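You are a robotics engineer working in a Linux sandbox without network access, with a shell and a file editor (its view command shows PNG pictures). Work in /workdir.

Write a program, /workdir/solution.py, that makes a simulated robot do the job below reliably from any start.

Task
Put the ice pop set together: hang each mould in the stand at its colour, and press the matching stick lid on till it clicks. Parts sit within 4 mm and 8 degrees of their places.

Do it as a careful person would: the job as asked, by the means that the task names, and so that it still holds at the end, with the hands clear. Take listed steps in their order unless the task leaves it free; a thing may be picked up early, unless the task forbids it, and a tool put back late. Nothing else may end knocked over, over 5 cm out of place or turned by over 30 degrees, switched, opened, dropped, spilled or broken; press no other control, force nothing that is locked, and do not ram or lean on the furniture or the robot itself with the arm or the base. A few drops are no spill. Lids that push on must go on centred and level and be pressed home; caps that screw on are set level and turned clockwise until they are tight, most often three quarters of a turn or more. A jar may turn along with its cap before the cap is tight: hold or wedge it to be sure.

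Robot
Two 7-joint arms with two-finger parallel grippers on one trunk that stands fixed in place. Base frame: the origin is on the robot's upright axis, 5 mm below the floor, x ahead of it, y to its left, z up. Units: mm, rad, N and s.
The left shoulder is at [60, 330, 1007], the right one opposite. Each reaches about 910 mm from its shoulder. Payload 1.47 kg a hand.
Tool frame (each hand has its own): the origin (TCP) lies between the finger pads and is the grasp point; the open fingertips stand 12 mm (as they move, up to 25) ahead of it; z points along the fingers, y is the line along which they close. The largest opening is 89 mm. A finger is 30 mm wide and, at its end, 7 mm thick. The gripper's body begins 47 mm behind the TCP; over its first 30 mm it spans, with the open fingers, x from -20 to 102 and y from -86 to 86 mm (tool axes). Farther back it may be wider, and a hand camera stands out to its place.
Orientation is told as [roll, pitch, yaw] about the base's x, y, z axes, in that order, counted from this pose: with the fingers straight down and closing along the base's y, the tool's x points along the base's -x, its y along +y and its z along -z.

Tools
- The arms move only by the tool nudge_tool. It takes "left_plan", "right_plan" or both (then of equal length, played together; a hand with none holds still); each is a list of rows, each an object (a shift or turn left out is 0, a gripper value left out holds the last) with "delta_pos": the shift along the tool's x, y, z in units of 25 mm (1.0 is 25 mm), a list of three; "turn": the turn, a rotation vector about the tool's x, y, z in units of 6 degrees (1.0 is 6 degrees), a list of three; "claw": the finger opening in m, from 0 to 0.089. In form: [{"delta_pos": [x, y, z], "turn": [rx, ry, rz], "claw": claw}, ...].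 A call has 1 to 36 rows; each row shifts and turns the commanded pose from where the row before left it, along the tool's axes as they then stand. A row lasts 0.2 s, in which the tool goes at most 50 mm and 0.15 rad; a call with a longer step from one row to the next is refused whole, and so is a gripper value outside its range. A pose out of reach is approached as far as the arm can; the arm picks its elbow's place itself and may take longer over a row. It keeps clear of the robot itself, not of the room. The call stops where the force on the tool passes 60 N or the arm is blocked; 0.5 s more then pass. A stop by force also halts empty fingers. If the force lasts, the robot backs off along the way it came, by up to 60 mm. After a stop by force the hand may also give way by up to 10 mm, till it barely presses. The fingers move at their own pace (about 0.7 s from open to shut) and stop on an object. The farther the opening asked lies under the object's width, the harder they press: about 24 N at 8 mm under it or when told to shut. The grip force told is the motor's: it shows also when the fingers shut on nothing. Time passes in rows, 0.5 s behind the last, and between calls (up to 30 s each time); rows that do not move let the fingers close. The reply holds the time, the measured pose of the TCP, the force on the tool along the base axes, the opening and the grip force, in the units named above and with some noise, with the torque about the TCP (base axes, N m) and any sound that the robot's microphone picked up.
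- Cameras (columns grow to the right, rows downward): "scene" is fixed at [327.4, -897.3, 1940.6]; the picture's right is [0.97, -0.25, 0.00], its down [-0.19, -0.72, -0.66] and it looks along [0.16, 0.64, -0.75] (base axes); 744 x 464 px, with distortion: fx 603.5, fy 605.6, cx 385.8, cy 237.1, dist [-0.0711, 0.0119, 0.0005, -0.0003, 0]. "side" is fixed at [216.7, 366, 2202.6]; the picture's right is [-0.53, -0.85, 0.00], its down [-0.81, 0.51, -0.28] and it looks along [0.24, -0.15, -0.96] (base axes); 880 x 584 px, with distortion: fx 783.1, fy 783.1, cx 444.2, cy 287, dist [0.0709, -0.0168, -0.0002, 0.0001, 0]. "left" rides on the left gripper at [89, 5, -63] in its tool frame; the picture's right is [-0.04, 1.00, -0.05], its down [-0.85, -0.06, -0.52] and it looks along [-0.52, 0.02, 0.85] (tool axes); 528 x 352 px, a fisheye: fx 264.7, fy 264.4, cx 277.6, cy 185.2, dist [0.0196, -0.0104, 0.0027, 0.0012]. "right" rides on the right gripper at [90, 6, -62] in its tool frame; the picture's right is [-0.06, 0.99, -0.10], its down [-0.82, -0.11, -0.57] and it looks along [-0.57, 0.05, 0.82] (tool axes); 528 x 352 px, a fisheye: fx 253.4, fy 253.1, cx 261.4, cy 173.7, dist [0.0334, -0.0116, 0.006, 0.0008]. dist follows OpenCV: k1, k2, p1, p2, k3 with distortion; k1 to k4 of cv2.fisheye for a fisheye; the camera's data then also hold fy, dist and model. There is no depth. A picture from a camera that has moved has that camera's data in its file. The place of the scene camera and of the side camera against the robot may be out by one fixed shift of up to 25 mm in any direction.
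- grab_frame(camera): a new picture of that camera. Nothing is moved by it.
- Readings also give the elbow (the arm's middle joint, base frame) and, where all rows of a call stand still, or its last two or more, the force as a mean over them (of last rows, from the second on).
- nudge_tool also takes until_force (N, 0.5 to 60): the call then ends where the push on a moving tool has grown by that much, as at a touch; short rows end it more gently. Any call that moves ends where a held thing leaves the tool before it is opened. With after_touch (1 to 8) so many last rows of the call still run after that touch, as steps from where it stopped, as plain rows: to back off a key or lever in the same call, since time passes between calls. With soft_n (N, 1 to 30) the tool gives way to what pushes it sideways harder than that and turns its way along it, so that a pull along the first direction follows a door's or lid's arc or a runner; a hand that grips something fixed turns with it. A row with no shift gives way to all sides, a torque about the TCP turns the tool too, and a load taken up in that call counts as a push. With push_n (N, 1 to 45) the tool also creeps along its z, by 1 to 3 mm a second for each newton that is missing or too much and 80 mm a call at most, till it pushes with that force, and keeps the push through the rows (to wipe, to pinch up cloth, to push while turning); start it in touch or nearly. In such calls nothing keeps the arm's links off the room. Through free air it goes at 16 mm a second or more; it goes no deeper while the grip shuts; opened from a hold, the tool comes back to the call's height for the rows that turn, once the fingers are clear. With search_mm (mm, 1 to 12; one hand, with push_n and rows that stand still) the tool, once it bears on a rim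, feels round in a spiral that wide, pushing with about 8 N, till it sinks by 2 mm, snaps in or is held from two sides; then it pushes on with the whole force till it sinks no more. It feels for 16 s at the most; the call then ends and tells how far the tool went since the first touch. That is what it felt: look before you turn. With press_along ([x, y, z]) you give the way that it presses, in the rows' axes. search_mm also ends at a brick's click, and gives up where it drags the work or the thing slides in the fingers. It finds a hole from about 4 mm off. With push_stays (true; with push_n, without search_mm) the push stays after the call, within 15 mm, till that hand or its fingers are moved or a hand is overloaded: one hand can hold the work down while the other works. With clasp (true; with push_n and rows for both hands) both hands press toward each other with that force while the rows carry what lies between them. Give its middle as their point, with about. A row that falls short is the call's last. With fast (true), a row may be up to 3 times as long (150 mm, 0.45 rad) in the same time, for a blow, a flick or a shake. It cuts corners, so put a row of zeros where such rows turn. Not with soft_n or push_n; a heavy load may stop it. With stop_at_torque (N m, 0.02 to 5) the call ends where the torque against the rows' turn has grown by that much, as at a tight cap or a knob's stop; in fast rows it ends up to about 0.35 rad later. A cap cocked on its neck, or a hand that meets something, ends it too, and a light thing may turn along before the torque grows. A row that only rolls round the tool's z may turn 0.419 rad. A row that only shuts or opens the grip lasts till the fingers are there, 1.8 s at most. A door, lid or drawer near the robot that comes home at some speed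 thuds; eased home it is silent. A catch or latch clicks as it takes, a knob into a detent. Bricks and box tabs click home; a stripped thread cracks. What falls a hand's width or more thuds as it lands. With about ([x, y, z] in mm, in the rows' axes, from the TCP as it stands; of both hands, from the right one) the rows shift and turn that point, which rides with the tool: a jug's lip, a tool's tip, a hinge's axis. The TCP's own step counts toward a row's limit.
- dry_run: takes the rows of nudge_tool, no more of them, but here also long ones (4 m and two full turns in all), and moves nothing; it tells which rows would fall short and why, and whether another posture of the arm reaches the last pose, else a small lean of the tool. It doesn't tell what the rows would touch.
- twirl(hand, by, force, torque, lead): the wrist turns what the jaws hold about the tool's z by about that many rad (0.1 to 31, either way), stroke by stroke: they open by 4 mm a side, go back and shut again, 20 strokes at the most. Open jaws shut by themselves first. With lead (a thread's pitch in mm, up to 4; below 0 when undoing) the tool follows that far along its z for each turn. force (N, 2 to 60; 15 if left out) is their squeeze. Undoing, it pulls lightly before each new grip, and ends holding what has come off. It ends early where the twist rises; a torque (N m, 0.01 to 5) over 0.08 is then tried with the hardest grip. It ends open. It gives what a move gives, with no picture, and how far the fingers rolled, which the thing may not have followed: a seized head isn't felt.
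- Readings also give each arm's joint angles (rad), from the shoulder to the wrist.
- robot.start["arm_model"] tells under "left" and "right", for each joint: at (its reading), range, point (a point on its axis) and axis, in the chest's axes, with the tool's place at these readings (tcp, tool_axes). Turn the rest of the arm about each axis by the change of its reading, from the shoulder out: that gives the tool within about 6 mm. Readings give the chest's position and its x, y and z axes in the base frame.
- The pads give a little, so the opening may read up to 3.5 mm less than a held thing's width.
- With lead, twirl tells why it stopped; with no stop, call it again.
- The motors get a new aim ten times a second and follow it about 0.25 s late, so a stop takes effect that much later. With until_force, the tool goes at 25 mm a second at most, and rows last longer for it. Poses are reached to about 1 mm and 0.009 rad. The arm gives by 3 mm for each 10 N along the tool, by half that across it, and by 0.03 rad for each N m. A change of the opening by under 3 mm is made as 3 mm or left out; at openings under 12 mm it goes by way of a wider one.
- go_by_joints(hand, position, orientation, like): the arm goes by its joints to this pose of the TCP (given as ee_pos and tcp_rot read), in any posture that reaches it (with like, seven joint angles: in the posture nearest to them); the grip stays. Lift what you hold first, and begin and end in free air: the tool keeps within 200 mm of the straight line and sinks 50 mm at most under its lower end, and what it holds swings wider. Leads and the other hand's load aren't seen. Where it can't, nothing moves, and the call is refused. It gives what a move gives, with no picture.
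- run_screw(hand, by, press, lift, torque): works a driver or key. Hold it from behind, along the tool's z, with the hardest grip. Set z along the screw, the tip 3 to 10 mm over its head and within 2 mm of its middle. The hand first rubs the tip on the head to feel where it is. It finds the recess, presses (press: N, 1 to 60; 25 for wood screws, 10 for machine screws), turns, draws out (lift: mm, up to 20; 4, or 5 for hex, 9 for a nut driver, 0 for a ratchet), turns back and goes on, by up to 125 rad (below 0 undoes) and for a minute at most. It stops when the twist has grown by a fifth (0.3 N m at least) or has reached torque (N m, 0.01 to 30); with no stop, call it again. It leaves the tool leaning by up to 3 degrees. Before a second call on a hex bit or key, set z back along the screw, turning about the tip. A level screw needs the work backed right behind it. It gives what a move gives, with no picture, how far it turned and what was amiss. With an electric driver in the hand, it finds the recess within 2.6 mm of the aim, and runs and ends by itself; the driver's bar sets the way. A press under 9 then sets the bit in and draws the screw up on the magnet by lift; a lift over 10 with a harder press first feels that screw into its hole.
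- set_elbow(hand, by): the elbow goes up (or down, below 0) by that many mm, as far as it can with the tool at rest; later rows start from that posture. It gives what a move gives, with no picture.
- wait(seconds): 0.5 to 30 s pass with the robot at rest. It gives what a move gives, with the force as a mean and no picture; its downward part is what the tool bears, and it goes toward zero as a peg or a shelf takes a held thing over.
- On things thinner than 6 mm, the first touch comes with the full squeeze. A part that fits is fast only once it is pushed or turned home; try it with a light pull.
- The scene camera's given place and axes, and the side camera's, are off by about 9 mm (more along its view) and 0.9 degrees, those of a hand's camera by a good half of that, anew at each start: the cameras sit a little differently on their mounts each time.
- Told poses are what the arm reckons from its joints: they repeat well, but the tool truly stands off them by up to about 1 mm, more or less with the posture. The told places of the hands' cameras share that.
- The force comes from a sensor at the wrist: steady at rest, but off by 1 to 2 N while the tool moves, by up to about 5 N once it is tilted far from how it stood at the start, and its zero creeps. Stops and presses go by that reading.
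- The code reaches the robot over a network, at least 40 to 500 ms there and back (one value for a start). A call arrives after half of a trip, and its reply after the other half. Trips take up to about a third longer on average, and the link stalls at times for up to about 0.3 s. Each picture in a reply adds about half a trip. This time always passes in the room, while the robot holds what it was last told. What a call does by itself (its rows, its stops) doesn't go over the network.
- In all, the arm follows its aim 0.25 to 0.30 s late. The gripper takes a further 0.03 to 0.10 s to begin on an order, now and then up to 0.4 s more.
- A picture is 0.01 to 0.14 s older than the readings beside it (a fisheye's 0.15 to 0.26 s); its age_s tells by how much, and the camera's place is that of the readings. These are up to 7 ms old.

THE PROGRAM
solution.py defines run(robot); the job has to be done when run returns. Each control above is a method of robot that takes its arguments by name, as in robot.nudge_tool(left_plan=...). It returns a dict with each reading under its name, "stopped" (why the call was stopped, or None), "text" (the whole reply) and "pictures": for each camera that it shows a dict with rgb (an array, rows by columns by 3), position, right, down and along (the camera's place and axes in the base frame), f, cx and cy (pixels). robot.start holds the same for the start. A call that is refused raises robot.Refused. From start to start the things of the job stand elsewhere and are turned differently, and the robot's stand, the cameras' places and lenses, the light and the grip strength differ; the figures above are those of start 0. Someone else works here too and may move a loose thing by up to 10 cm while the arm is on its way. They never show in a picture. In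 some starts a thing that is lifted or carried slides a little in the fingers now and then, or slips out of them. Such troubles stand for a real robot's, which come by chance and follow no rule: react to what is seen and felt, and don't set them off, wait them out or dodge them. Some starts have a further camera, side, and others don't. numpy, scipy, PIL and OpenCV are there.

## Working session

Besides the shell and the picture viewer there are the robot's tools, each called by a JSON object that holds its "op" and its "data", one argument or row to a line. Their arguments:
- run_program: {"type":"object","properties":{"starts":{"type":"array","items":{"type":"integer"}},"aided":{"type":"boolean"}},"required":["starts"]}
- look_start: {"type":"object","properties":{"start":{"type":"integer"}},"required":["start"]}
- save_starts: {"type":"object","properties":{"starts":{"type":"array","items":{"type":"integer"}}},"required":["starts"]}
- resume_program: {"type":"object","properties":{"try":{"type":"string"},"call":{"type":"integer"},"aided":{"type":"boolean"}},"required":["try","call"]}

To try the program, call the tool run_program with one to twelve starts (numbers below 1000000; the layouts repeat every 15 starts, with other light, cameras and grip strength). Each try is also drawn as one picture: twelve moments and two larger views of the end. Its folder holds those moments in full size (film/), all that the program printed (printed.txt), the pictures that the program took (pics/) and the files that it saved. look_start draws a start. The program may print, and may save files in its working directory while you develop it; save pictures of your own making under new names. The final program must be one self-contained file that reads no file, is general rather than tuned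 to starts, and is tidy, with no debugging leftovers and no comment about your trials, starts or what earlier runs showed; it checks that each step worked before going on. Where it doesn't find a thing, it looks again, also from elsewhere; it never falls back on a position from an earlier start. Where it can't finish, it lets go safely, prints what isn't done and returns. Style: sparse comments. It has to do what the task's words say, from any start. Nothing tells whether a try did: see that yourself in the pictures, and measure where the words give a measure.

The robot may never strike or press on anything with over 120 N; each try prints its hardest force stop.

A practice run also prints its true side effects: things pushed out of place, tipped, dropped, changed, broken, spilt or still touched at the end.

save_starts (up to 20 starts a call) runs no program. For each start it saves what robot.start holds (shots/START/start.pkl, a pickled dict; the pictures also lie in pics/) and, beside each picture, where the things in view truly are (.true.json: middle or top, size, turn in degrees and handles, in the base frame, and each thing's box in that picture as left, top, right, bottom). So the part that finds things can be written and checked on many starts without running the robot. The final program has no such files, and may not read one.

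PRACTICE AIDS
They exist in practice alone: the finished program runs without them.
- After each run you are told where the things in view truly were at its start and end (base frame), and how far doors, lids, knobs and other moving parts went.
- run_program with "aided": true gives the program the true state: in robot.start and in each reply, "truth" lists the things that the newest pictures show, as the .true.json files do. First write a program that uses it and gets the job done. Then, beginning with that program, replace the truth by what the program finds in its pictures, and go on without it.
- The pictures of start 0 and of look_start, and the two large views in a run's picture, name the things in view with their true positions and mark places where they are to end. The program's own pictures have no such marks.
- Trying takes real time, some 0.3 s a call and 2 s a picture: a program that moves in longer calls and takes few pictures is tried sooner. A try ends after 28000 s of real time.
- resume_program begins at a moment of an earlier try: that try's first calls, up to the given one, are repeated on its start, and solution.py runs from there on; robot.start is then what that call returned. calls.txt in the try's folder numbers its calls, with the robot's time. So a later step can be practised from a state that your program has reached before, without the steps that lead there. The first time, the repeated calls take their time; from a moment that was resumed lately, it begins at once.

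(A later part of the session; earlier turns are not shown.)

View /workdir/view/sc0.png

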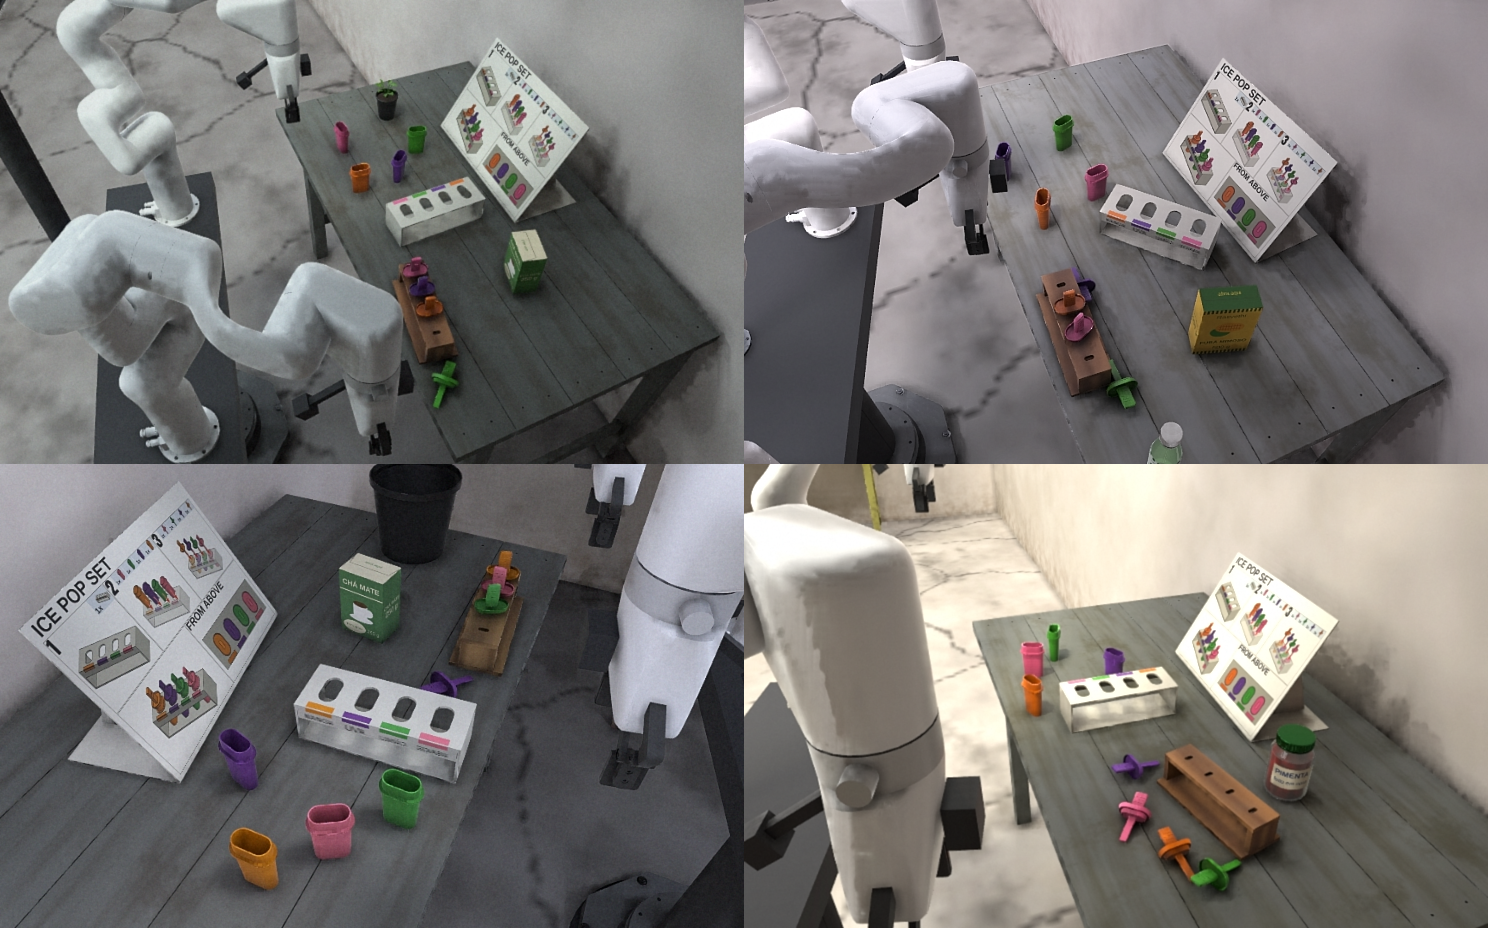

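View /workdir/view/sc1.png

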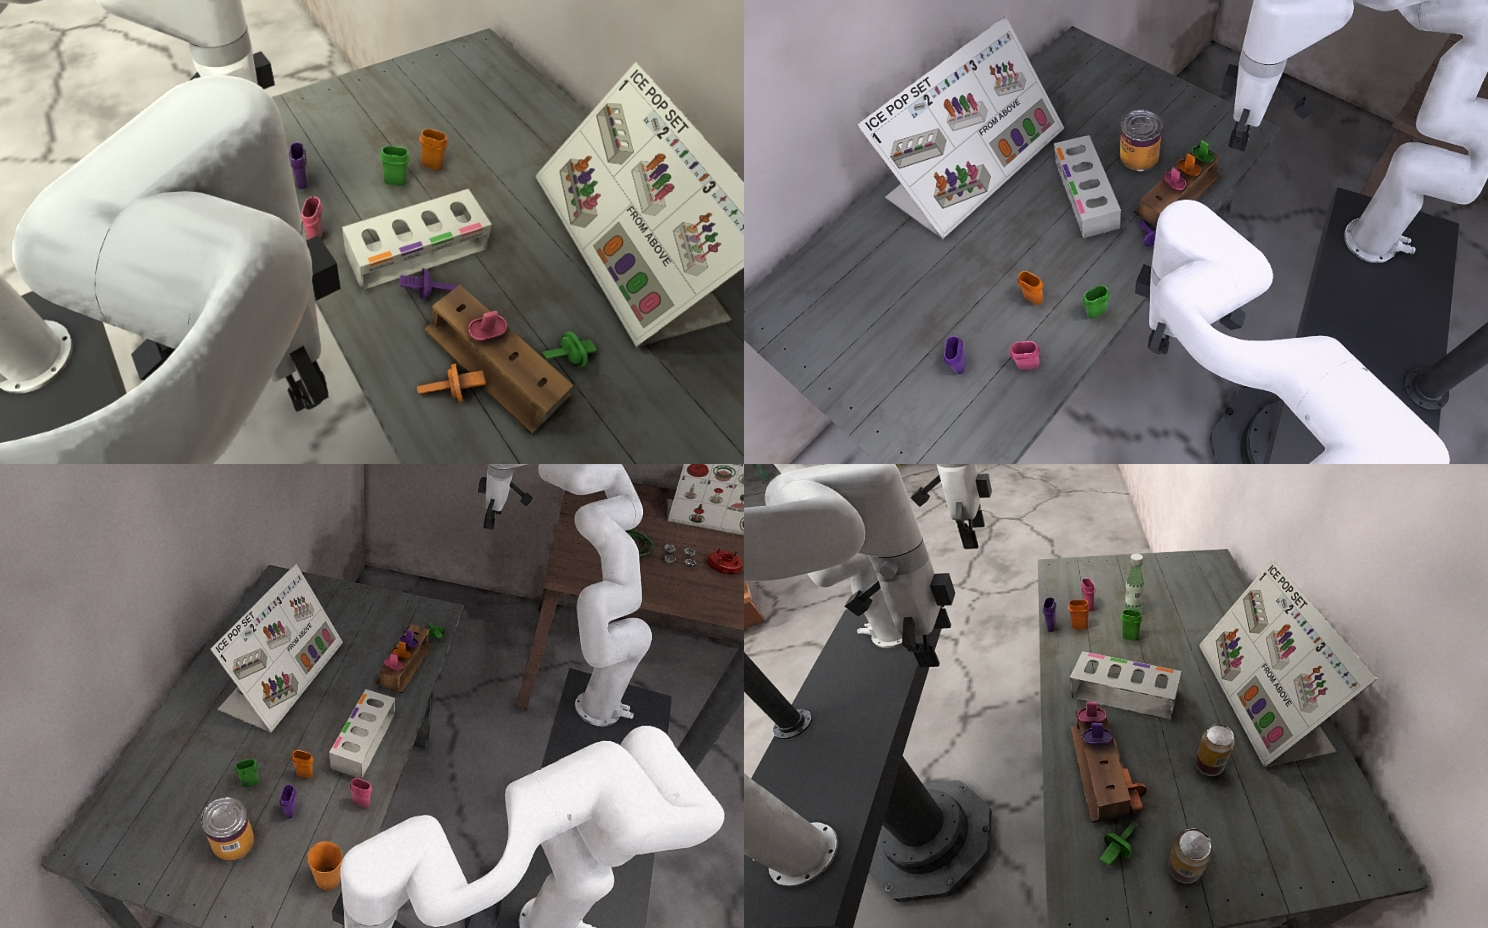

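View /workdir/view/sc2.png

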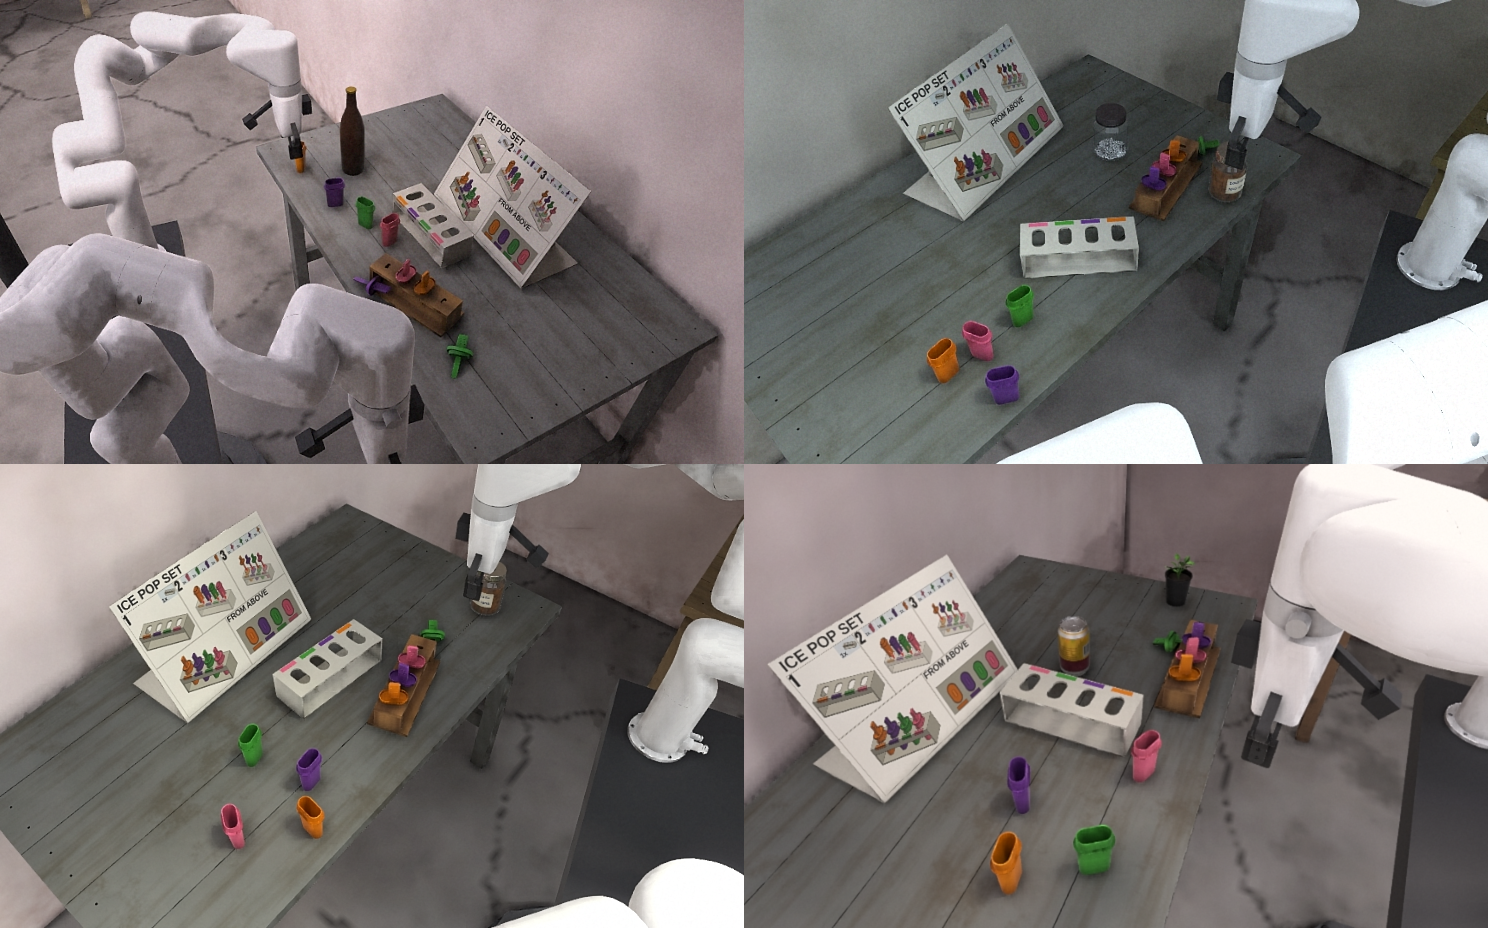

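View /workdir/view/sc3.png

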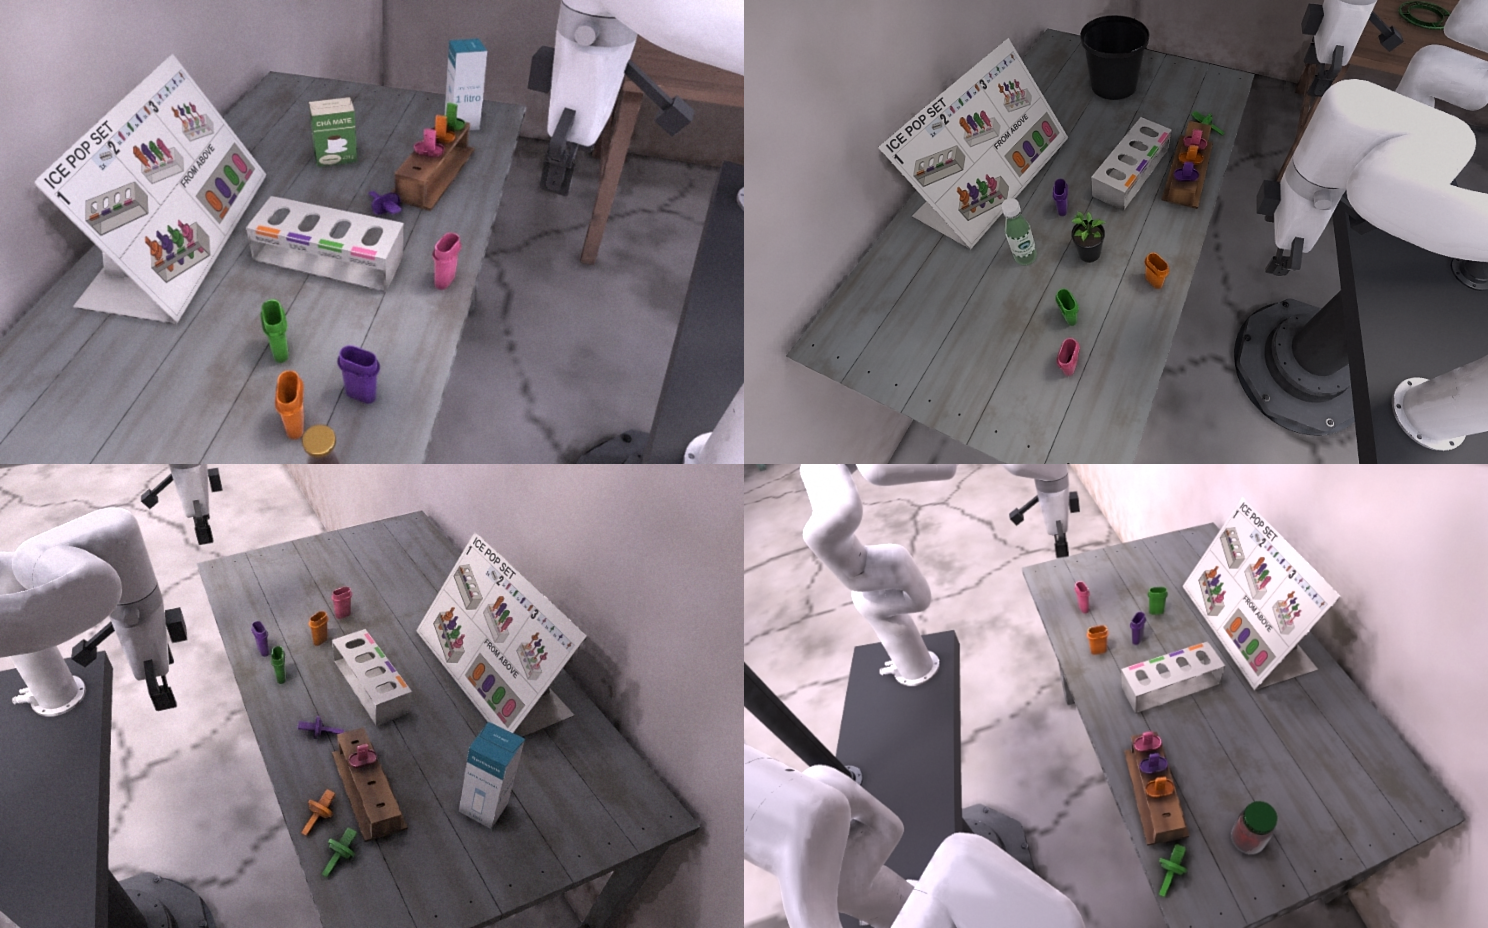

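```bash
mkdir -p /workdir/dev && cd /workdir && cat > dev/base.py <<'EOF'
import numpy as np, cv2, pickle, time, os
from scipy.spatial.transform import Rotation as Rot
R0 = np.diag([-1., 1, -1])
def rpy2R(a): return Rot.from_euler('xyz', a).as_matrix() @ R0
def R2rpy(R): return Rot.from_matrix(R @ R0.T).as_euler('xyz')
def rv(v): return Rot.from_rotvec(v).as_matrix()
def lg(R): return Rot.from_matrix(R).as_rotvec()
def unit(v):
    v = np.asarray(v, float); return v / np.linalg.norm(v)
class Bot:
    def __init__(s, robot):
        s.r = robot; s.last = robot.start; s.log = []
    def pose(s, h):
        return np.array(s.last[h + '_ee_pos'], float), rpy2R(s.last[h + '_tcp_rot'])
    def rows(s, p, R, p1, R1, step=45, rstep=0.13, claw=None):
        w = lg(R.T @ R1)
        n = max(1, int(np.ceil(max(np.linalg.norm(p1 - p) / step, np.linalg.norm(w) / rstep))))
        out = []
        for i in range(n):
            Ri = R @ rv(w * i / n)
            row = dict(delta_pos=(Ri.T @ (p1 - p) / n / 25).tolist(), turn=(w / n / np.radians(6)).tolist())
            if claw is not None: row['claw'] = claw / 1000
            out.append(row)
        return out
    def move(s, h, p1, R1=None, step=45, claw=None, **kw):
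        p, R = s.pose(h)
        R1 = R if R1 is None else R1
        rows = s.rows(p, R, np.asarray(p1, float), R1, step, claw=claw)
        for i in range(0, len(rows), 36):
            s.last = s.r.nudge_tool(**{h + '_plan': rows[i:i + 36]}, **kw)
            if s.last['stopped']: print('stopped', s.last['stopped']); break
        p, R = s.pose(h)
        print(h, 'err', np.round(p - p1, 1), np.round(lg(R @ R1.T), 3), s.last[h + '_joint angles'])
        return s.last
    def claw(s, h, w):
        s.last = s.r.nudge_tool(**{h + '_plan': [dict(claw=w / 1000)]}); return s.last
    def joints(s, h, p, R, like=None):
        kw = {} if like is None else dict(like=list(map(float, like)))
        s.last = s.r.go_by_joints(hand=h, position=list(map(float, p)), orientation=R2rpy(R).tolist(), **kw)
        p1, R1 = s.pose(h)
        print(h, 'jerr', np.round(p1 - p, 1), np.round(lg(R1 @ R.T), 3), s.last[h + '_joint angles'])
        return s.last
    def snap(s, c, tag=''):
        r = s.r.grab_frame(camera=c)
        s.log.append(dict(cam=c, tag=tag, reply=r, last={k: v for k, v in s.last.items() if k != 'pictures'}))
        return r
    def save(s):
        pickle.dump(dict(start=s.r.start, log=s.log), open('log.pkl', 'wb'))
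    def mount(s, h):
        pic = s.r.start['pictures'][h]
        p = np.array(s.r.start[h + '_ee_pos']); R = rpy2R(s.r.start[h + '_tcp_rot'])
        C = np.stack([pic['right'], pic['down'], pic['along']], 1)
        return R.T @ (pic['position'] - p), R.T @ C
def toolR(az, tilt):
    """camera side toward azimuth az; fingers lean toward az by tilt"""
    d = np.array([np.cos(az), np.sin(az), 0]); up = np.array([0, 0, 1.])
    z = d * np.sin(tilt) - up * np.cos(tilt); x = d * np.cos(tilt) + up * np.sin(tilt)
    return np.stack([x, np.cross(z, x), z], 1)
EOF
cat dev/base.py > solution.py; cat >> solution.py <<'EOF'
def run(robot):
    b = Bot(robot)
    print(os.getcwd(), os.cpu_count())
    print(robot.start.keys()); print(robot.start.get('truth'))
    t=time.time()
    r = b.move('left', [520, 280, 1000]); print(time.time()-t); print(r.keys(), r['text'], list(r['pictures']))
    t=time.time(); r = b.snap('left'); print(time.time()-t); print(r.keys(), r['text'])
    r = b.move('left', [570, 280, 900]); b.snap('left')
    r = b.move('left', [560, 277, 865]); b.snap('left')
    r = b.move('left', [670, 110, 900]); b.snap('left')
    p,R=b.pose('left')
    r = robot.dry_run(left_plan=b.rows(p,R,np.array([900,110,900.]),R)); print(r)
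    r = b.move('left', [450, 300, 1050])
    t=time.time(); r = b.joints('left', [600, 300, 1000], toolR(0,0)); print(time.time()-t); print(r['text']); b.snap('left')
    r = b.move('left', [800, 200, 950], toolR(-0.2,0.6)); b.snap('left')
    r = b.move('left', [780, 115, 890], toolR(-0.2,0.6)); b.snap('left'); b.snap('scene')
    r = b.move('left', [500, 400, 1050], toolR(0,0))
    r = b.move('right', [600, -360, 900]); b.snap('right')
    r = b.move('right', [600, -380, 820]); b.snap('right')
    r = b.move('right', [600, -360, 920]);
    r = b.move('right', [610, -204, 900]); b.snap('right')
    r = b.move('right', [540, -204, 870]); b.snap('right')
    r = b.move('right', [500, -304, 1000]);
    t=time.time(); a=np.random.rand(1000,1000); a@a; print('mat',time.time()-t)
    t=time.time(); x=0
    for i in range(3000000): x+=i
    print('py',time.time()-t)
    b.save()
EOF
```

```text
(no output)
```

{"op": "run_program", "data": {
  "starts": [0],
  "aided": true
}}

```text
start 0: the program ran to its end; ended at 37 s after 28 calls; force stops 0; side effects: none; picture: runs/002_start0/film.png
truly, at the start (base frame, mm): mould stand middle [734.0, 114.0, 783.0], turned -169.0 degrees; orange ice pop mould middle [569.0, 277.0, 788.0], turned -87.0 degrees; purple ice pop mould middle [686.0, 297.0, 788.0], turned -38.0 degrees; green ice pop mould middle [768.0, 397.0, 788.0], turned -97.0 degrees; pink ice pop mould middle [556.0, 460.0, 788.0], turned -166.0 degrees; orange stick lid middle [616.0, -204.0, 812.0], turned 88.0 degrees; purple stick lid middle [616.0, -147.0, 812.0], turned 90.0 degrees; green stick lid middle [603.0, -359.0, 760.0], turned -126.0 degrees; pink stick lid middle [616.0, -91.0, 812.0], turned 90.0 degrees
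truly, at the end (base frame, mm): mould stand middle [734.0, 114.0, 783.0], turned -169.0 degrees; orange ice pop mould middle [569.0, 277.0, 788.0], turned -87.0 degrees; purple ice pop mould middle [686.0, 297.0, 788.0], turned -38.0 degrees; green ice pop mould middle [768.0, 397.0, 788.0], turned -97.0 degrees; pink ice pop mould middle [556.0, 460.0, 788.0], turned -166.0 degrees; orange stick lid middle [616.0, -204.0, 812.0], turned 88.0 degrees; purple stick lid middle [616.0, -147.0, 812.0], turned 90.0 degrees; green stick lid middle [603.0, -359.0, 760.0], turned -126.0 degrees; pink stick lid middle [616.0, -91.0, 812.0], turned 90.0 degrees; wooden lid rest middle [616.0, -175.0, 778.0], turned -90.0 degrees; mate tea box middle [484.0, 621.0, 810.0], turned 84.0 degrees; pickled chilli jar middle [785.0, -324.0, 805.0], turned 171.0 degrees
foot_top_z': [759.0, 866.0]}, {'name': 'green stick lid', 'centre': [603.0, -359.0, 760.0], 'size': [36.0, 61.0, 107.0], 'yaw': -126.0, 'tilt': 78, 'foot_top_z': [731.0, 789.0]}, {'name': 'pink stick lid', 'centre': [616.0, -91.0, 812.0], 'size': [36.0, 61.0, 107.0], 'yaw': 90.0, 'tilt': 0, 'foot_top_z': [759.0, 866.0]}, {'name': 'wooden lid rest', 'centre': [616.0, -175.0, 778.0], 'size': [237.0, 93.0, 66.0], 'yaw': -90.0, 'tilt': 0, 'foot_top_z': [745.0, 811.0]}, {'name': 'leaflet', 'centre': [1011.0, 285.0, 885.0], 'size': [444.0, 204.0, 280.0], 'yaw': -81.0, 'tilt': 0, 'foot_top_z': [745.0, 1026.0]}], 'pictures': {}}
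left err [ 0.9  0.5 -2.1] [ 0.004 -0.001 -0.002] [0.216, -0.3, -0.122, 2.112, -0.038, 1.325, -3.032]
left jerr [ 0.4 -0.5  0.1] [-0.002  0.    -0.002] [0.312, 0.23, -0.291, 1.67, 0.072, 1.251, 0.005]
2.5303633213043213
clock: 17.1
left_ee_pos: [600.4, 299.5, 1000.1]
left_tcp_rot: [0.002, 0.0, 3.14]
left_wrist_force: [-0.1, -0.1, -0.3]
left_wrist_torque: [0.01, -0.02, 0.0]
left_gripper_width: 88.8
left_grip_force: 0.1
left_joint angles: [0.312, 0.23, -0.291, 1.67, 0.072, 1.251, 0.005]
left_elbow: [175.2, 309.0, 1281.0]
right_ee_pos: [398.9, -543.4, 1104.8]
right_tcp_rot: [0.0, 0.001, 0.0]
right_wrist_force: [0.1, 0.1, 0.4]
right_wrist_torque: [-0.01, 0.02, -0.01]
right_gripper_width: 88.8
right_grip_force: 0.0
right_joint angles: [-0.59, -0.257, 0.024, 1.913, 0.005, 1.485, 2.574]
right_elbow: [40.7, -316.0, 1303.9]
chest position: [0.0, -0.0, 1007.0]
chest axes: [[1.0, 0.0, 0.0], [0.0, 1.0, 0.0], [0.0, 0.0, 1.0]]
left err [-0.1  1.5  0.4] [0.004 0.    0.004] [0.29, 0.628, -0.148, 1.466, 0.192, 0.457, -0.148]
left err [-0.3  0.8 -0.3] [-0.003 -0.001 -0.004] [0.473, 0.717, -0.215, 1.517, 0.182, 0.325, -0.003]
left err [-0.1 -2.7  0.1] [0.005 0.004 0.002] [0.29, -0.126, -0.41, 1.927, -0.058, 1.333, -0.103]
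right err [ 1.1 -0.3 -0.3] [ 0.     0.001 -0.002] [0.037, 0.305, -0.103, 1.85, 0.037, 0.99, 3.063]
right err [-0.1 -0.1  0.7] [-0.    -0.001  0.002] [0.01, 0.424, -0.112, 1.927, 0.065, 0.792, 3.005]
right err [-0.6  0.2 -0.7] [-0.002 -0.002 -0.   ] [0.058, 0.276, -0.124, 1.834, 0.038, 1.033, 3.06]
right err [ 1.2 -1.4  2.2] [ 0.001 -0.001 -0.004] [0.967, 0.546, -0.904, 1.724, 0.471, 1.105, 3.063]
right err [-1.4  1.6 -1.7] [ 0.001 -0.     0.004] [1.286, 0.424, -1.107, 2.068, 0.478, 0.929, 3.061]
right err [ 0.5 -0.1  0.5] [ 0.002 -0.002  0.   ] [1.749, 0.494, -1.902, 2.049, 0.487, 1.295, 2.806]
mat 0.03728437423706055
py 0.07132983207702637
```

```bash
cd /workdir && ls runs runs/002_start0 runs/002_start0/* | head -90; cut -c1-900 runs/002_start0/printed.txt | head -70; cat runs/002_start0/calls.txt | cut -c1-200
```

```text
runs/002_start0/calls.txt
runs/002_start0/film.png
runs/002_start0/log.pkl
runs/002_start0/printed.txt
runs/002_start0/solution.py

runs:
002_start0

runs/002_start0:
calls.txt
film
film.png
log.pkl
pics
printed.txt
solution.py

runs/002_start0/film:
00_0s.png
01_6s.png
02_6s.png
03_12s.png
04_17s.png
05_22s.png
06_22s.png
07_22s.png
08_28s.png
09_35s.png
10_35s.png
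11_37s.png

runs/002_start0/pics:
000_left.json
000_left.png
000_right.json
000_right.png
000_scene.json
000_scene.png
000_side.json
000_side.png
002_left.json
002_left.png
004_left.json
004_left.png
007_left.json
007_left.png
009_left.json
009_left.png
015_left.json
015_left.png
017_left.json
017_left.png
019_left.json
019_left.png
021_scene.json
021_scene.png
025_right.json
025_right.png
027_right.json
027_right.png
030_right.json
030_right.png
033_right.json
033_right.png
/workdir/runs/002_start0 2
dict_keys(['stopped', 'text', 'clock', 'left_ee_pos', 'left_tcp_rot', 'left_wrist_force', 'left_wrist_torque', 'left_gripper_width', 'left_grip_force', 'left_joint angles', 'left_elbow', 'right_ee_pos', 'right_tcp_rot', 'right_wrist_force', 'right_wrist_torque', 'right_gripper_width', 'right_grip_force', 'right_joint angles', 'right_elbow', 'chest position', 'chest axes', 'truth', 'pictures', 'arm_model'])
[{'name': 'mould stand', 'centre': [734.0, 114.0, 783.0], 'size': [247.0, 93.0, 76.0], 'yaw': -169.0, 'tilt': 0, 'foot_top_z': [745.0, 821.0]}, {'name': 'orange ice pop mould', 'centre': [569.0, 277.0, 788.0], 'size': [35.0, 60.0, 86.0], 'yaw': -87.0, 'tilt': 0, 'foot_top_z': [745.0, 832.0]}, {'name': 'purple ice pop mould', 'centre': [686.0, 297.0, 788.0], 'size': [35.0, 60.0, 86.0], 'yaw': -38.0, 'tilt': 0, 'foot_top_z': [745.0, 832.0]}, {'name': 'green ice pop mould', 'centre': [768.0, 397.0, 788.0], 'size': [35.0, 60.0, 86.0], 'yaw': -97.0, 'tilt': 0, 'foot_top_z': [745.0, 832.0]}, {'name': 'pink ice pop mould', 'centre': [556.0, 460.0, 788.0], 'size': [35.0, 60.0, 86.0], 'yaw': -166.0, 'tilt': 0, 'foot_top_z': [745.0, 832.0]}, {'name': 'orange stick lid', 'centre': [616.0, -204.0, 812.0], 'size': [36.0, 61.0, 107.0], 'yaw': 88.0, 'tilt': 0, 'foot_top_z': [759.0, 866.0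]}, {'name': 'p
left err [ 0.1 -0.8  0.7] [-0.     0.002 -0.002] [0.688, -0.052, -0.565, 1.993, -0.03, 1.19, -3.007]
1.034944772720337
dict_keys(['stopped', 'text', 'clock', 'left_ee_pos', 'left_tcp_rot', 'left_wrist_force', 'left_wrist_torque', 'left_gripper_width', 'left_grip_force', 'left_joint angles', 'left_elbow', 'right_ee_pos', 'right_tcp_rot', 'right_wrist_force', 'right_wrist_torque', 'right_gripper_width', 'right_grip_force', 'right_joint angles', 'right_elbow', "left joints allow a turn about the tool's z of", 'chest position', 'chest axes', 'truth', 'pictures']) clock: 2.3
left_ee_pos: [520.1, 279.2, 1000.7]
left_tcp_rot: [0.0, -0.002, 0.0]
left_wrist_force: [0.0, -0.6, 0.1]
left_wrist_torque: [0.08, 0.0, 0.0]
left_gripper_width: 88.8
left_grip_force: 0.1
left_joint angles: [0.688, -0.052, -0.565, 1.993, -0.03, 1.19, -3.007]
left_elbow: [100.1, 333.0, 1301.9]
right_ee_pos: [398.9, -543.4, 1104.8]
right_tcp_rot: [0.0, 0.001, 0.0]
right_wrist_force: [0.0, 0.0, -0.1]
right_wrist_torque: [0.0, 0.01, 0.0]
right_gripper_width: 88.8
right_grip_force: 0.1
right_joint angles: [-0.59, -0.257, 0.024, 1.913, 0.005, 1.485, 2.574]
right_elbow: [40.7, -316.0, 1303.9]
left joints allow a turn about the tool's z of: [0.0, -5.934]
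chest position: [0.0, -0.0, 1007.0]
chest axes: [[1.0, 0.0, 0.0], [0.0, 1.0, 0.0], [0.0, 0.0, 1.0]] []
0.7538597583770752
dict_keys(['stopped', 'text', 'taken', 'truth', 'pictures']) taken
left err [0.3 1.2 0. ] [-0.002 -0.     0.002] [0.178, 0.211, -0.089, 1.981, 0.024, 0.949, -3.063]
left err [-0.1 -0.6 -0.2] [-0.     0.002 -0.002] [0.182, 0.232, -0.079, 2.061, 0.026, 0.846, -3.053]
left err [0.3 0.  0.4] [-0.     0.     0.004] [0.333, 0.682, 0.017, 1.265, -0.01, 1.194, -2.789]
{'stopped': None, 'text': 'left hand would fall short: row 2, 3, 4, 5, 6 (row 2: the arm is stretched; short by 11.0 mm and 0.0 rad; no clear posture reaches the last pose from here)', 'left hand would fall short': 'row 2, 3, 4, 5, 6 (row 2: the arm is stretched; short by 11.0 mm and 0.0 rad; no clear posture reaches the last pose from here)', 'truth': [{'name': 'mould stand', 'centre': [734.0, 114.0, 783.0], 'size': [247.0, 93.0, 76.0], 'yaw': -169.0, 'tilt': 0, 'foot_top_z': [745.0, 821.0]}, {'name': 'orange ice pop mould', 'centre': [569.0, 277.0, 788.0], 'size': [35.0, 60.0, 86.0], 'yaw': -87.0, 'tilt': 0, 'foot_top_z': [745.0, 832.0]}, {'name': 'purple ice pop mould', 'centre': [686.0, 297.0, 788.0], 'size': [35.0, 60.0, 86.0], 'yaw': -38.0, 'tilt': 0, 'foot_top_z': [745.0, 832.0]}, {'name': 'green ice pop mould', 'centre': [768.0, 397.0, 788.0], 'size': [35.0, 60.0, 86.0], 'yaw': -
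left err [ 0.9  0.5 -2.1] [ 0.004 -0.001 -0.002] [0.216, -0.3, -0.122, 2.112, -0.038, 1.325, -3.032]
left jerr [ 0.4 -0.5  0.1] [-0.002  0.    -0.002] [0.312, 0.23, -0.291, 1.67, 0.072, 1.251, 0.005]
2.5303633213043213
clock: 17.1
left_ee_pos: [600.4, 299.5, 1000.1]
left_tcp_rot: [0.002, 0.0, 3.14]
left_wrist_force: [-0.1, -0.1, -0.3]
left_wrist_torque: [0.01, -0.02, 0.0]
left_gripper_width: 88.8
left_grip_force: 0.1
left_joint angles: [0.312, 0.23, -0.291, 1.67, 0.072, 1.251, 0.005]
left_elbow: [175.2, 309.0, 1281.0]
right_ee_pos: [398.9, -543.4, 1104.8]
right_tcp_rot: [0.0, 0.001, 0.0]
right_wrist_force: [0.1, 0.1, 0.4]
right_wrist_torque: [-0.01, 0.02, -0.01]
right_gripper_width: 88.8
right_grip_force: 0.0
right_joint angles: [-0.59, -0.257, 0.024, 1.913, 0.005, 1.485, 2.574]
right_elbow: [40.7, -316.0, 1303.9]
chest position: [0.0, -0.0, 1007.0]
chest axes: [[1.0, 0.0, 0.0], [0.0, 1.0, 0.0], [0.0, 0.0, 1.0]]
left err [-0.1  1.5  0.4] [0.004 0.    0.004] [0.29, 0.628, -0.148, 1.466, 0.192, 0.457, -0.148]
left err [-0.3  0.8 -0.3] [-0.003 -0.001 -0.004] [0.473, 0.717, -0.215, 1.517, 0.182, 0.325, -0.003]
left err [-0.1 -2.7  0.1] [0.005 0.004 0.002] [0.29, -0.126, -0.41, 1.927, -0.058, 1.333, -0.103]
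right err [ 1.1 -0.3 -0.3] [ 0.     0.001 -0.002] [0.037, 0.305, -0.103, 1.85, 0.037, 0.99, 3.063]
right err [-0.1 -0.1  0.7] [-0.    -0.001  0.002] [0.01, 0.424, -0.112, 1.927, 0.065, 0.792, 3.005]
right err [-0.6  0.2 -0.7] [-0.002 -0.002 -0.   ] [0.058, 0.276, -0.124, 1.834, 0.038, 1.033, 3.06]
right err [ 1.2 -1.4  2.2] [ 0.001 -0.001 -0.004] [0.967, 0.546, -0.904, 1.724, 0.471, 1.105, 3.063]
right err [-1.4  1.6 -1.7] [ 0.001 -0.     0.004] [1.286, 0.424, -1.107, 2.068, 0.478, 0.929, 3.061]
right err [ 0.5 -0.1  0.5] [ 0.002 -0.002  0.   ] [1.749, 0.494, -1.902, 2.049, 0.487, 1.295, 2.806]
mat 0.03728437423706055
py 0.07132983207702637
1 2.3 s nudge_tool
2 2.5 s grab_frame
3 4.7 s nudge_tool
4 5.0 s grab_frame
5 6.2 s nudge_tool
6 6.4 s grab_frame
7 8.2 s nudge_tool
8 8.4 s grab_frame
9 8.8 s dry_run
10 11.9 s nudge_tool
11 17.1 s go_by_joints
12 17.2 s grab_frame
13 19.3 s nudge_tool
14 19.5 s grab_frame
15 21.9 s nudge_tool
16 22.1 s grab_frame
17 22.4 s grab_frame
18 26.1 s nudge_tool
19 28.5 s nudge_tool
20 28.7 s grab_frame
21 29.9 s nudge_tool
22 30.1 s grab_frame
23 31.6 s nudge_tool
24 33.2 s nudge_tool
25 33.4 s grab_frame
26 34.8 s nudge_tool
27 35.0 s grab_frame
28 36.7 s nudge_tool
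```

```bash
cd /workdir && cat > dev/mont.py <<'EOF'
import sys,cv2,numpy as np
def mont(ims,cols,size=None):
    size=size or (ims[0].shape[1],ims[0].shape[0])
    ims=[cv2.resize(i,size,interpolation=cv2.INTER_CUBIC if size[0]>i.shape[1] else cv2.INTER_AREA) for i in ims]
    while len(ims)%cols: ims.append(np.zeros_like(ims[0]))
    return np.vstack([np.hstack(ims[i:i+cols]) for i in range(0,len(ims),cols)])
if __name__=='__main__':
    out,cols,sc=sys.argv[1],int(sys.argv[2]),float(sys.argv[3])
    ims=[cv2.imread(f) for f in sys.argv[4:]]
    for i,f in zip(ims,sys.argv[4:]): cv2.putText(i,f.split('/')[-1][:-4],(4,14),0,0.45,(0,255,255),1)
    cv2.imwrite(out,mont(ims,cols,(int(ims[0].shape[1]*sc),int(ims[0].shape[0]*sc))))
EOF
P=runs/002_start0/pics; python3 dev/mont.py view/a.png 3 1.0 $P/00[479]_left.png $P/01[79]_left.png $P/0[23]*_right.png
```

```text
(no output)
```

View /workdir/view/a.png

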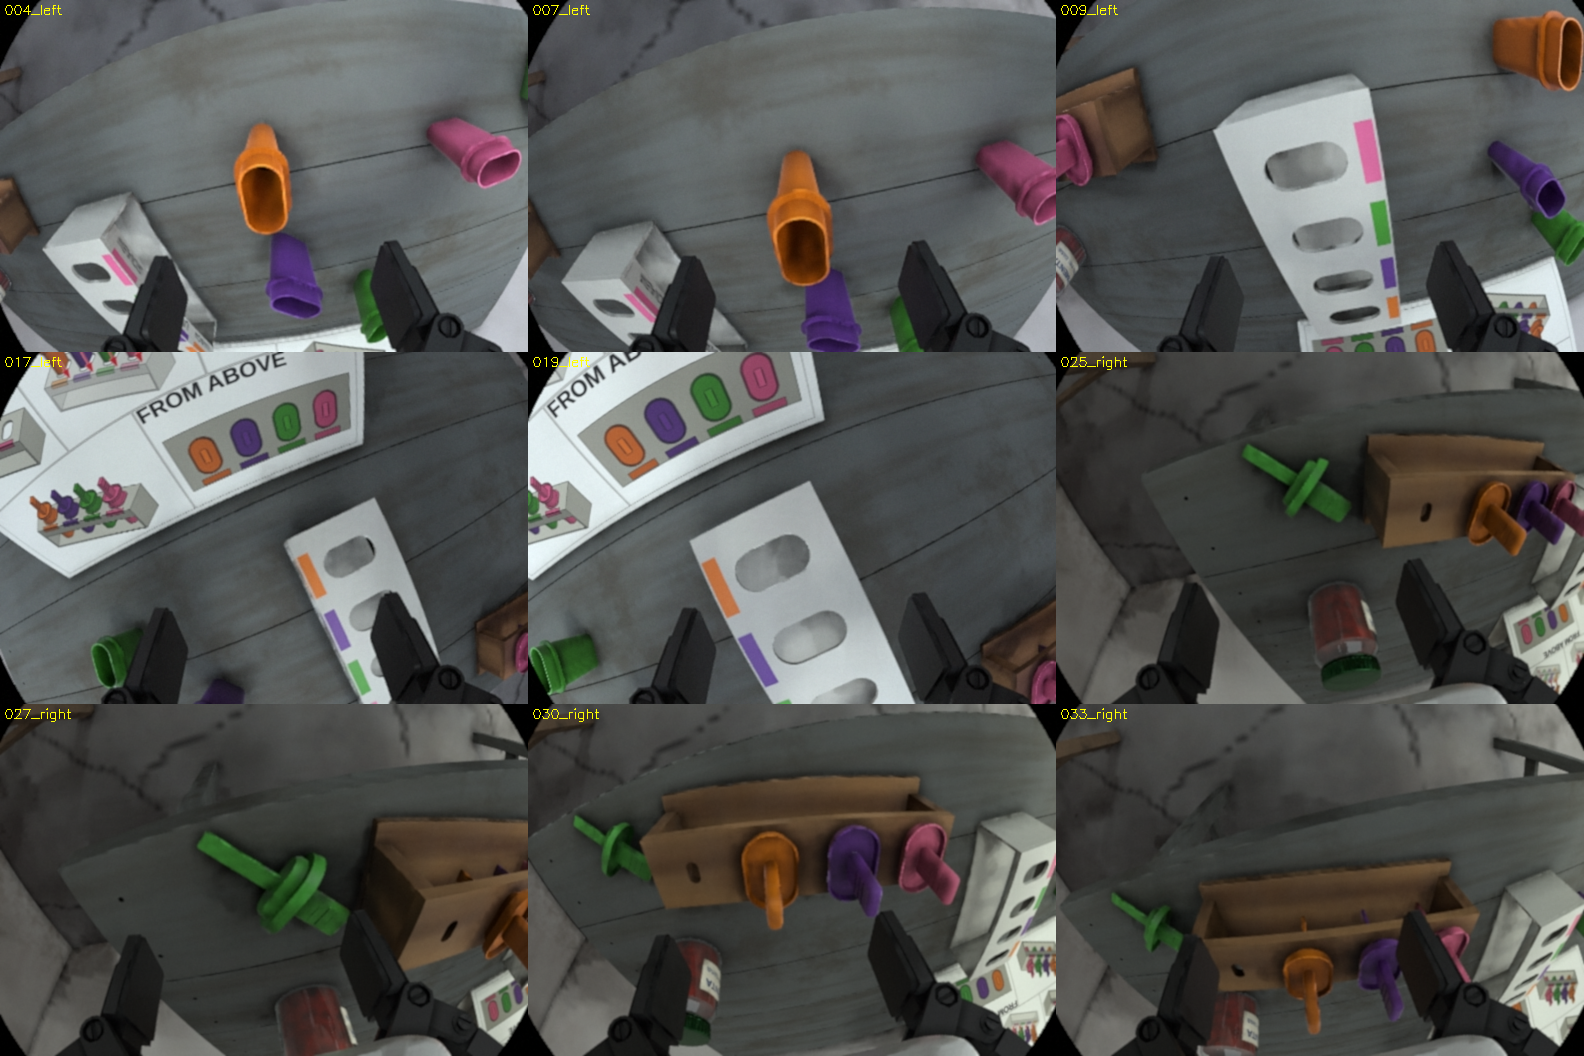

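View /workdir/runs/002_start0/film.png

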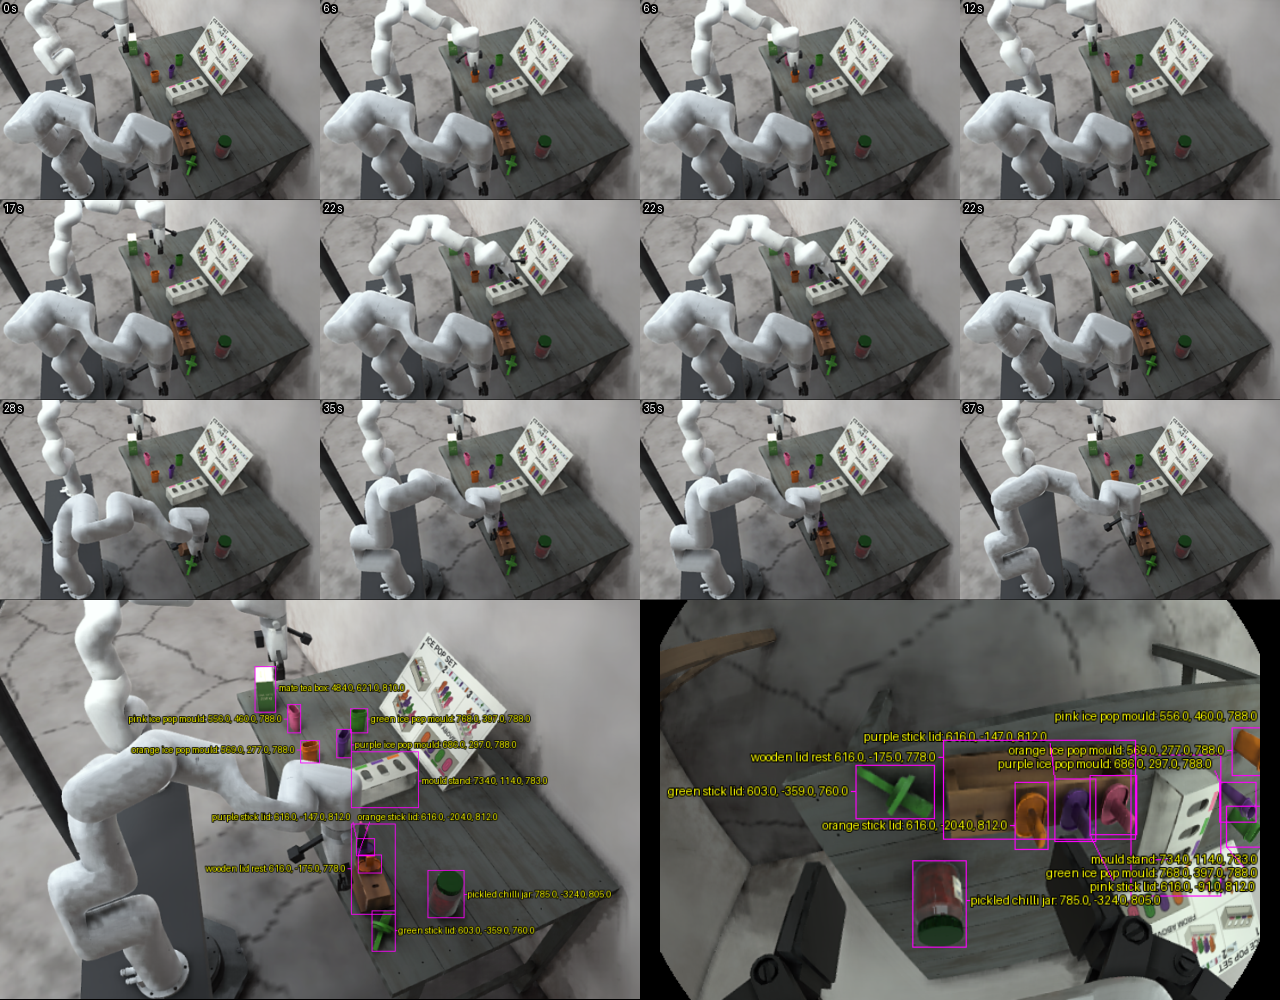

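```bash
cd /workdir && cat > dev/kin0.py <<'EOF'
import sys; sys.path.insert(0,'dev')
from base import *
np.set_printoptions(precision=3,suppress=True,linewidth=150)
for s in (0,3,7):
  d=pickle.load(open(f'shots/{s}/start.pkl','rb'))
  for h in ('left','right'):
    m=d['arm_model'][h]
    at=np.array(m['at']);P=np.array(m['point']);A=np.array(m['axis'])
    R=np.eye(3);t=np.zeros(3)
    print(h)
    for i in range(7):
        print(R@P[i]+t,R@A[i])
        Ri=rv(unit(A[i])*-at[i]); t=t+R@(P[i]-Ri@P[i]); R=R@Ri
    print(R@m['tcp']+t,(R@np.array(m['tool_axes']).T).T.round(3).tolist(), m['range'])
EOF
python3 dev/kin0.py | head -40
```

```text
left
[ 60. 330.   0.] [ 0.  0. -1.]
[ 60. 330.   0.] [0. 1. 0.]
[ 60.042 329.973 293.002] [ 0. -0. -1.]
[112.505 329.96  292.981] [0. 1. 0.]
[ 34.972 330.008 635.49 ] [ 0.  0. -1.]
[ 34.972 330.008 635.49 ] [0. 1. 0.]
[-41.033 329.977 732.454] [ 0.  0. -1.]
[-41.051 329.944 882.255] [[-1.0, 0.0, -0.0], [-0.0, -1.0, -0.0], [-0.0, -0.0, 1.0]] [[-3.05433, 3.05433], [-2.02458, 2.05949], [-3.05433, 3.05433], [-0.05236, 3.15905], [-3.05433, 3.05433], [-1.65806, 3.10669], [-3.05433, 3.05433]]
right
[  60. -330.    0.] [0. 0. 1.]
[  60. -330.    0.] [-0.  1.  0.]
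[  60.051 -329.985  293.04 ] [ 0. -0.  1.]
[ 112.534 -329.969  292.95 ] [-0.  1.  0.]
[  34.99  -330.041  635.429] [ 0. -0.  1.]
[  34.99  -330.041  635.429] [-0.  1.  0.]
[ -41.02  -330.081  732.451] [ 0. -0.  1.]
[ -41.013 -330.104  882.251] [[-1.0, 0.0, 0.0], [-0.0, -1.0, -0.0], [0.0, -0.0, 1.0]] [[-3.05433, 3.05433], [-2.02458, 2.05949], [-3.05433, 3.05433], [-0.05236, 3.15905], [-3.05433, 3.05433], [-1.65806, 3.10669], [-3.05433, 3.05433]]
left
[ 60. 330.   0.] [ 0.  0. -1.]
[ 60. 330.   0.] [0. 1. 0.]
[ 59.992 329.969 293.007] [ 0.  0. -1.]
[112.505 329.992 293.028] [ 0.  1. -0.]
[ 35.031 330.044 635.486] [-0. -0. -1.]
[ 35.031 330.044 635.486] [ 0.  1. -0.]
[-41.024 330.027 732.535] [ 0. -0. -1.]
[-41.081 330.058 882.235] [[-1.0, 0.0, -0.0], [-0.0, -1.0, 0.0], [-0.0, 0.0, 1.0]] [[-3.05433, 3.05433], [-2.02458, 2.05949], [-3.05433, 3.05433], [-0.05236, 3.15905], [-3.05433, 3.05433], [-1.65806, 3.10669], [-3.05433, 3.05433]]
right
[  60. -330.    0.] [0. 0. 1.]
[  60. -330.    0.] [0. 1. 0.]
[  59.995 -330.014  293.003] [-0. -0.  1.]
[ 112.471 -330.007  292.965] [-0.  1.  0.]
[  34.91  -329.98   635.401] [-0. -0.  1.]
[  34.91  -329.98   635.401] [-0.  1. -0.]
[ -41.132 -330.027  732.356] [-0. -0.  1.]
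[ -41.159 -329.978  882.156] [[-1.0, -0.0, -0.0], [0.0, -1.0, -0.0], [-0.0, -0.0, 1.0]] [[-3.05433, 3.05433], [-2.02458, 2.05949], [-3.05433, 3.05433], [-0.05236, 3.15905], [-3.05433, 3.05433], [-1.65806, 3.10669], [-3.05433, 3.05433]]
left
[ 60. 330.   0.] [ 0.  0. -1.]
[ 60. 330.   0.] [-0.  1.  0.]
[ 60.004 329.971 292.947] [ 0.  0. -1.]
```

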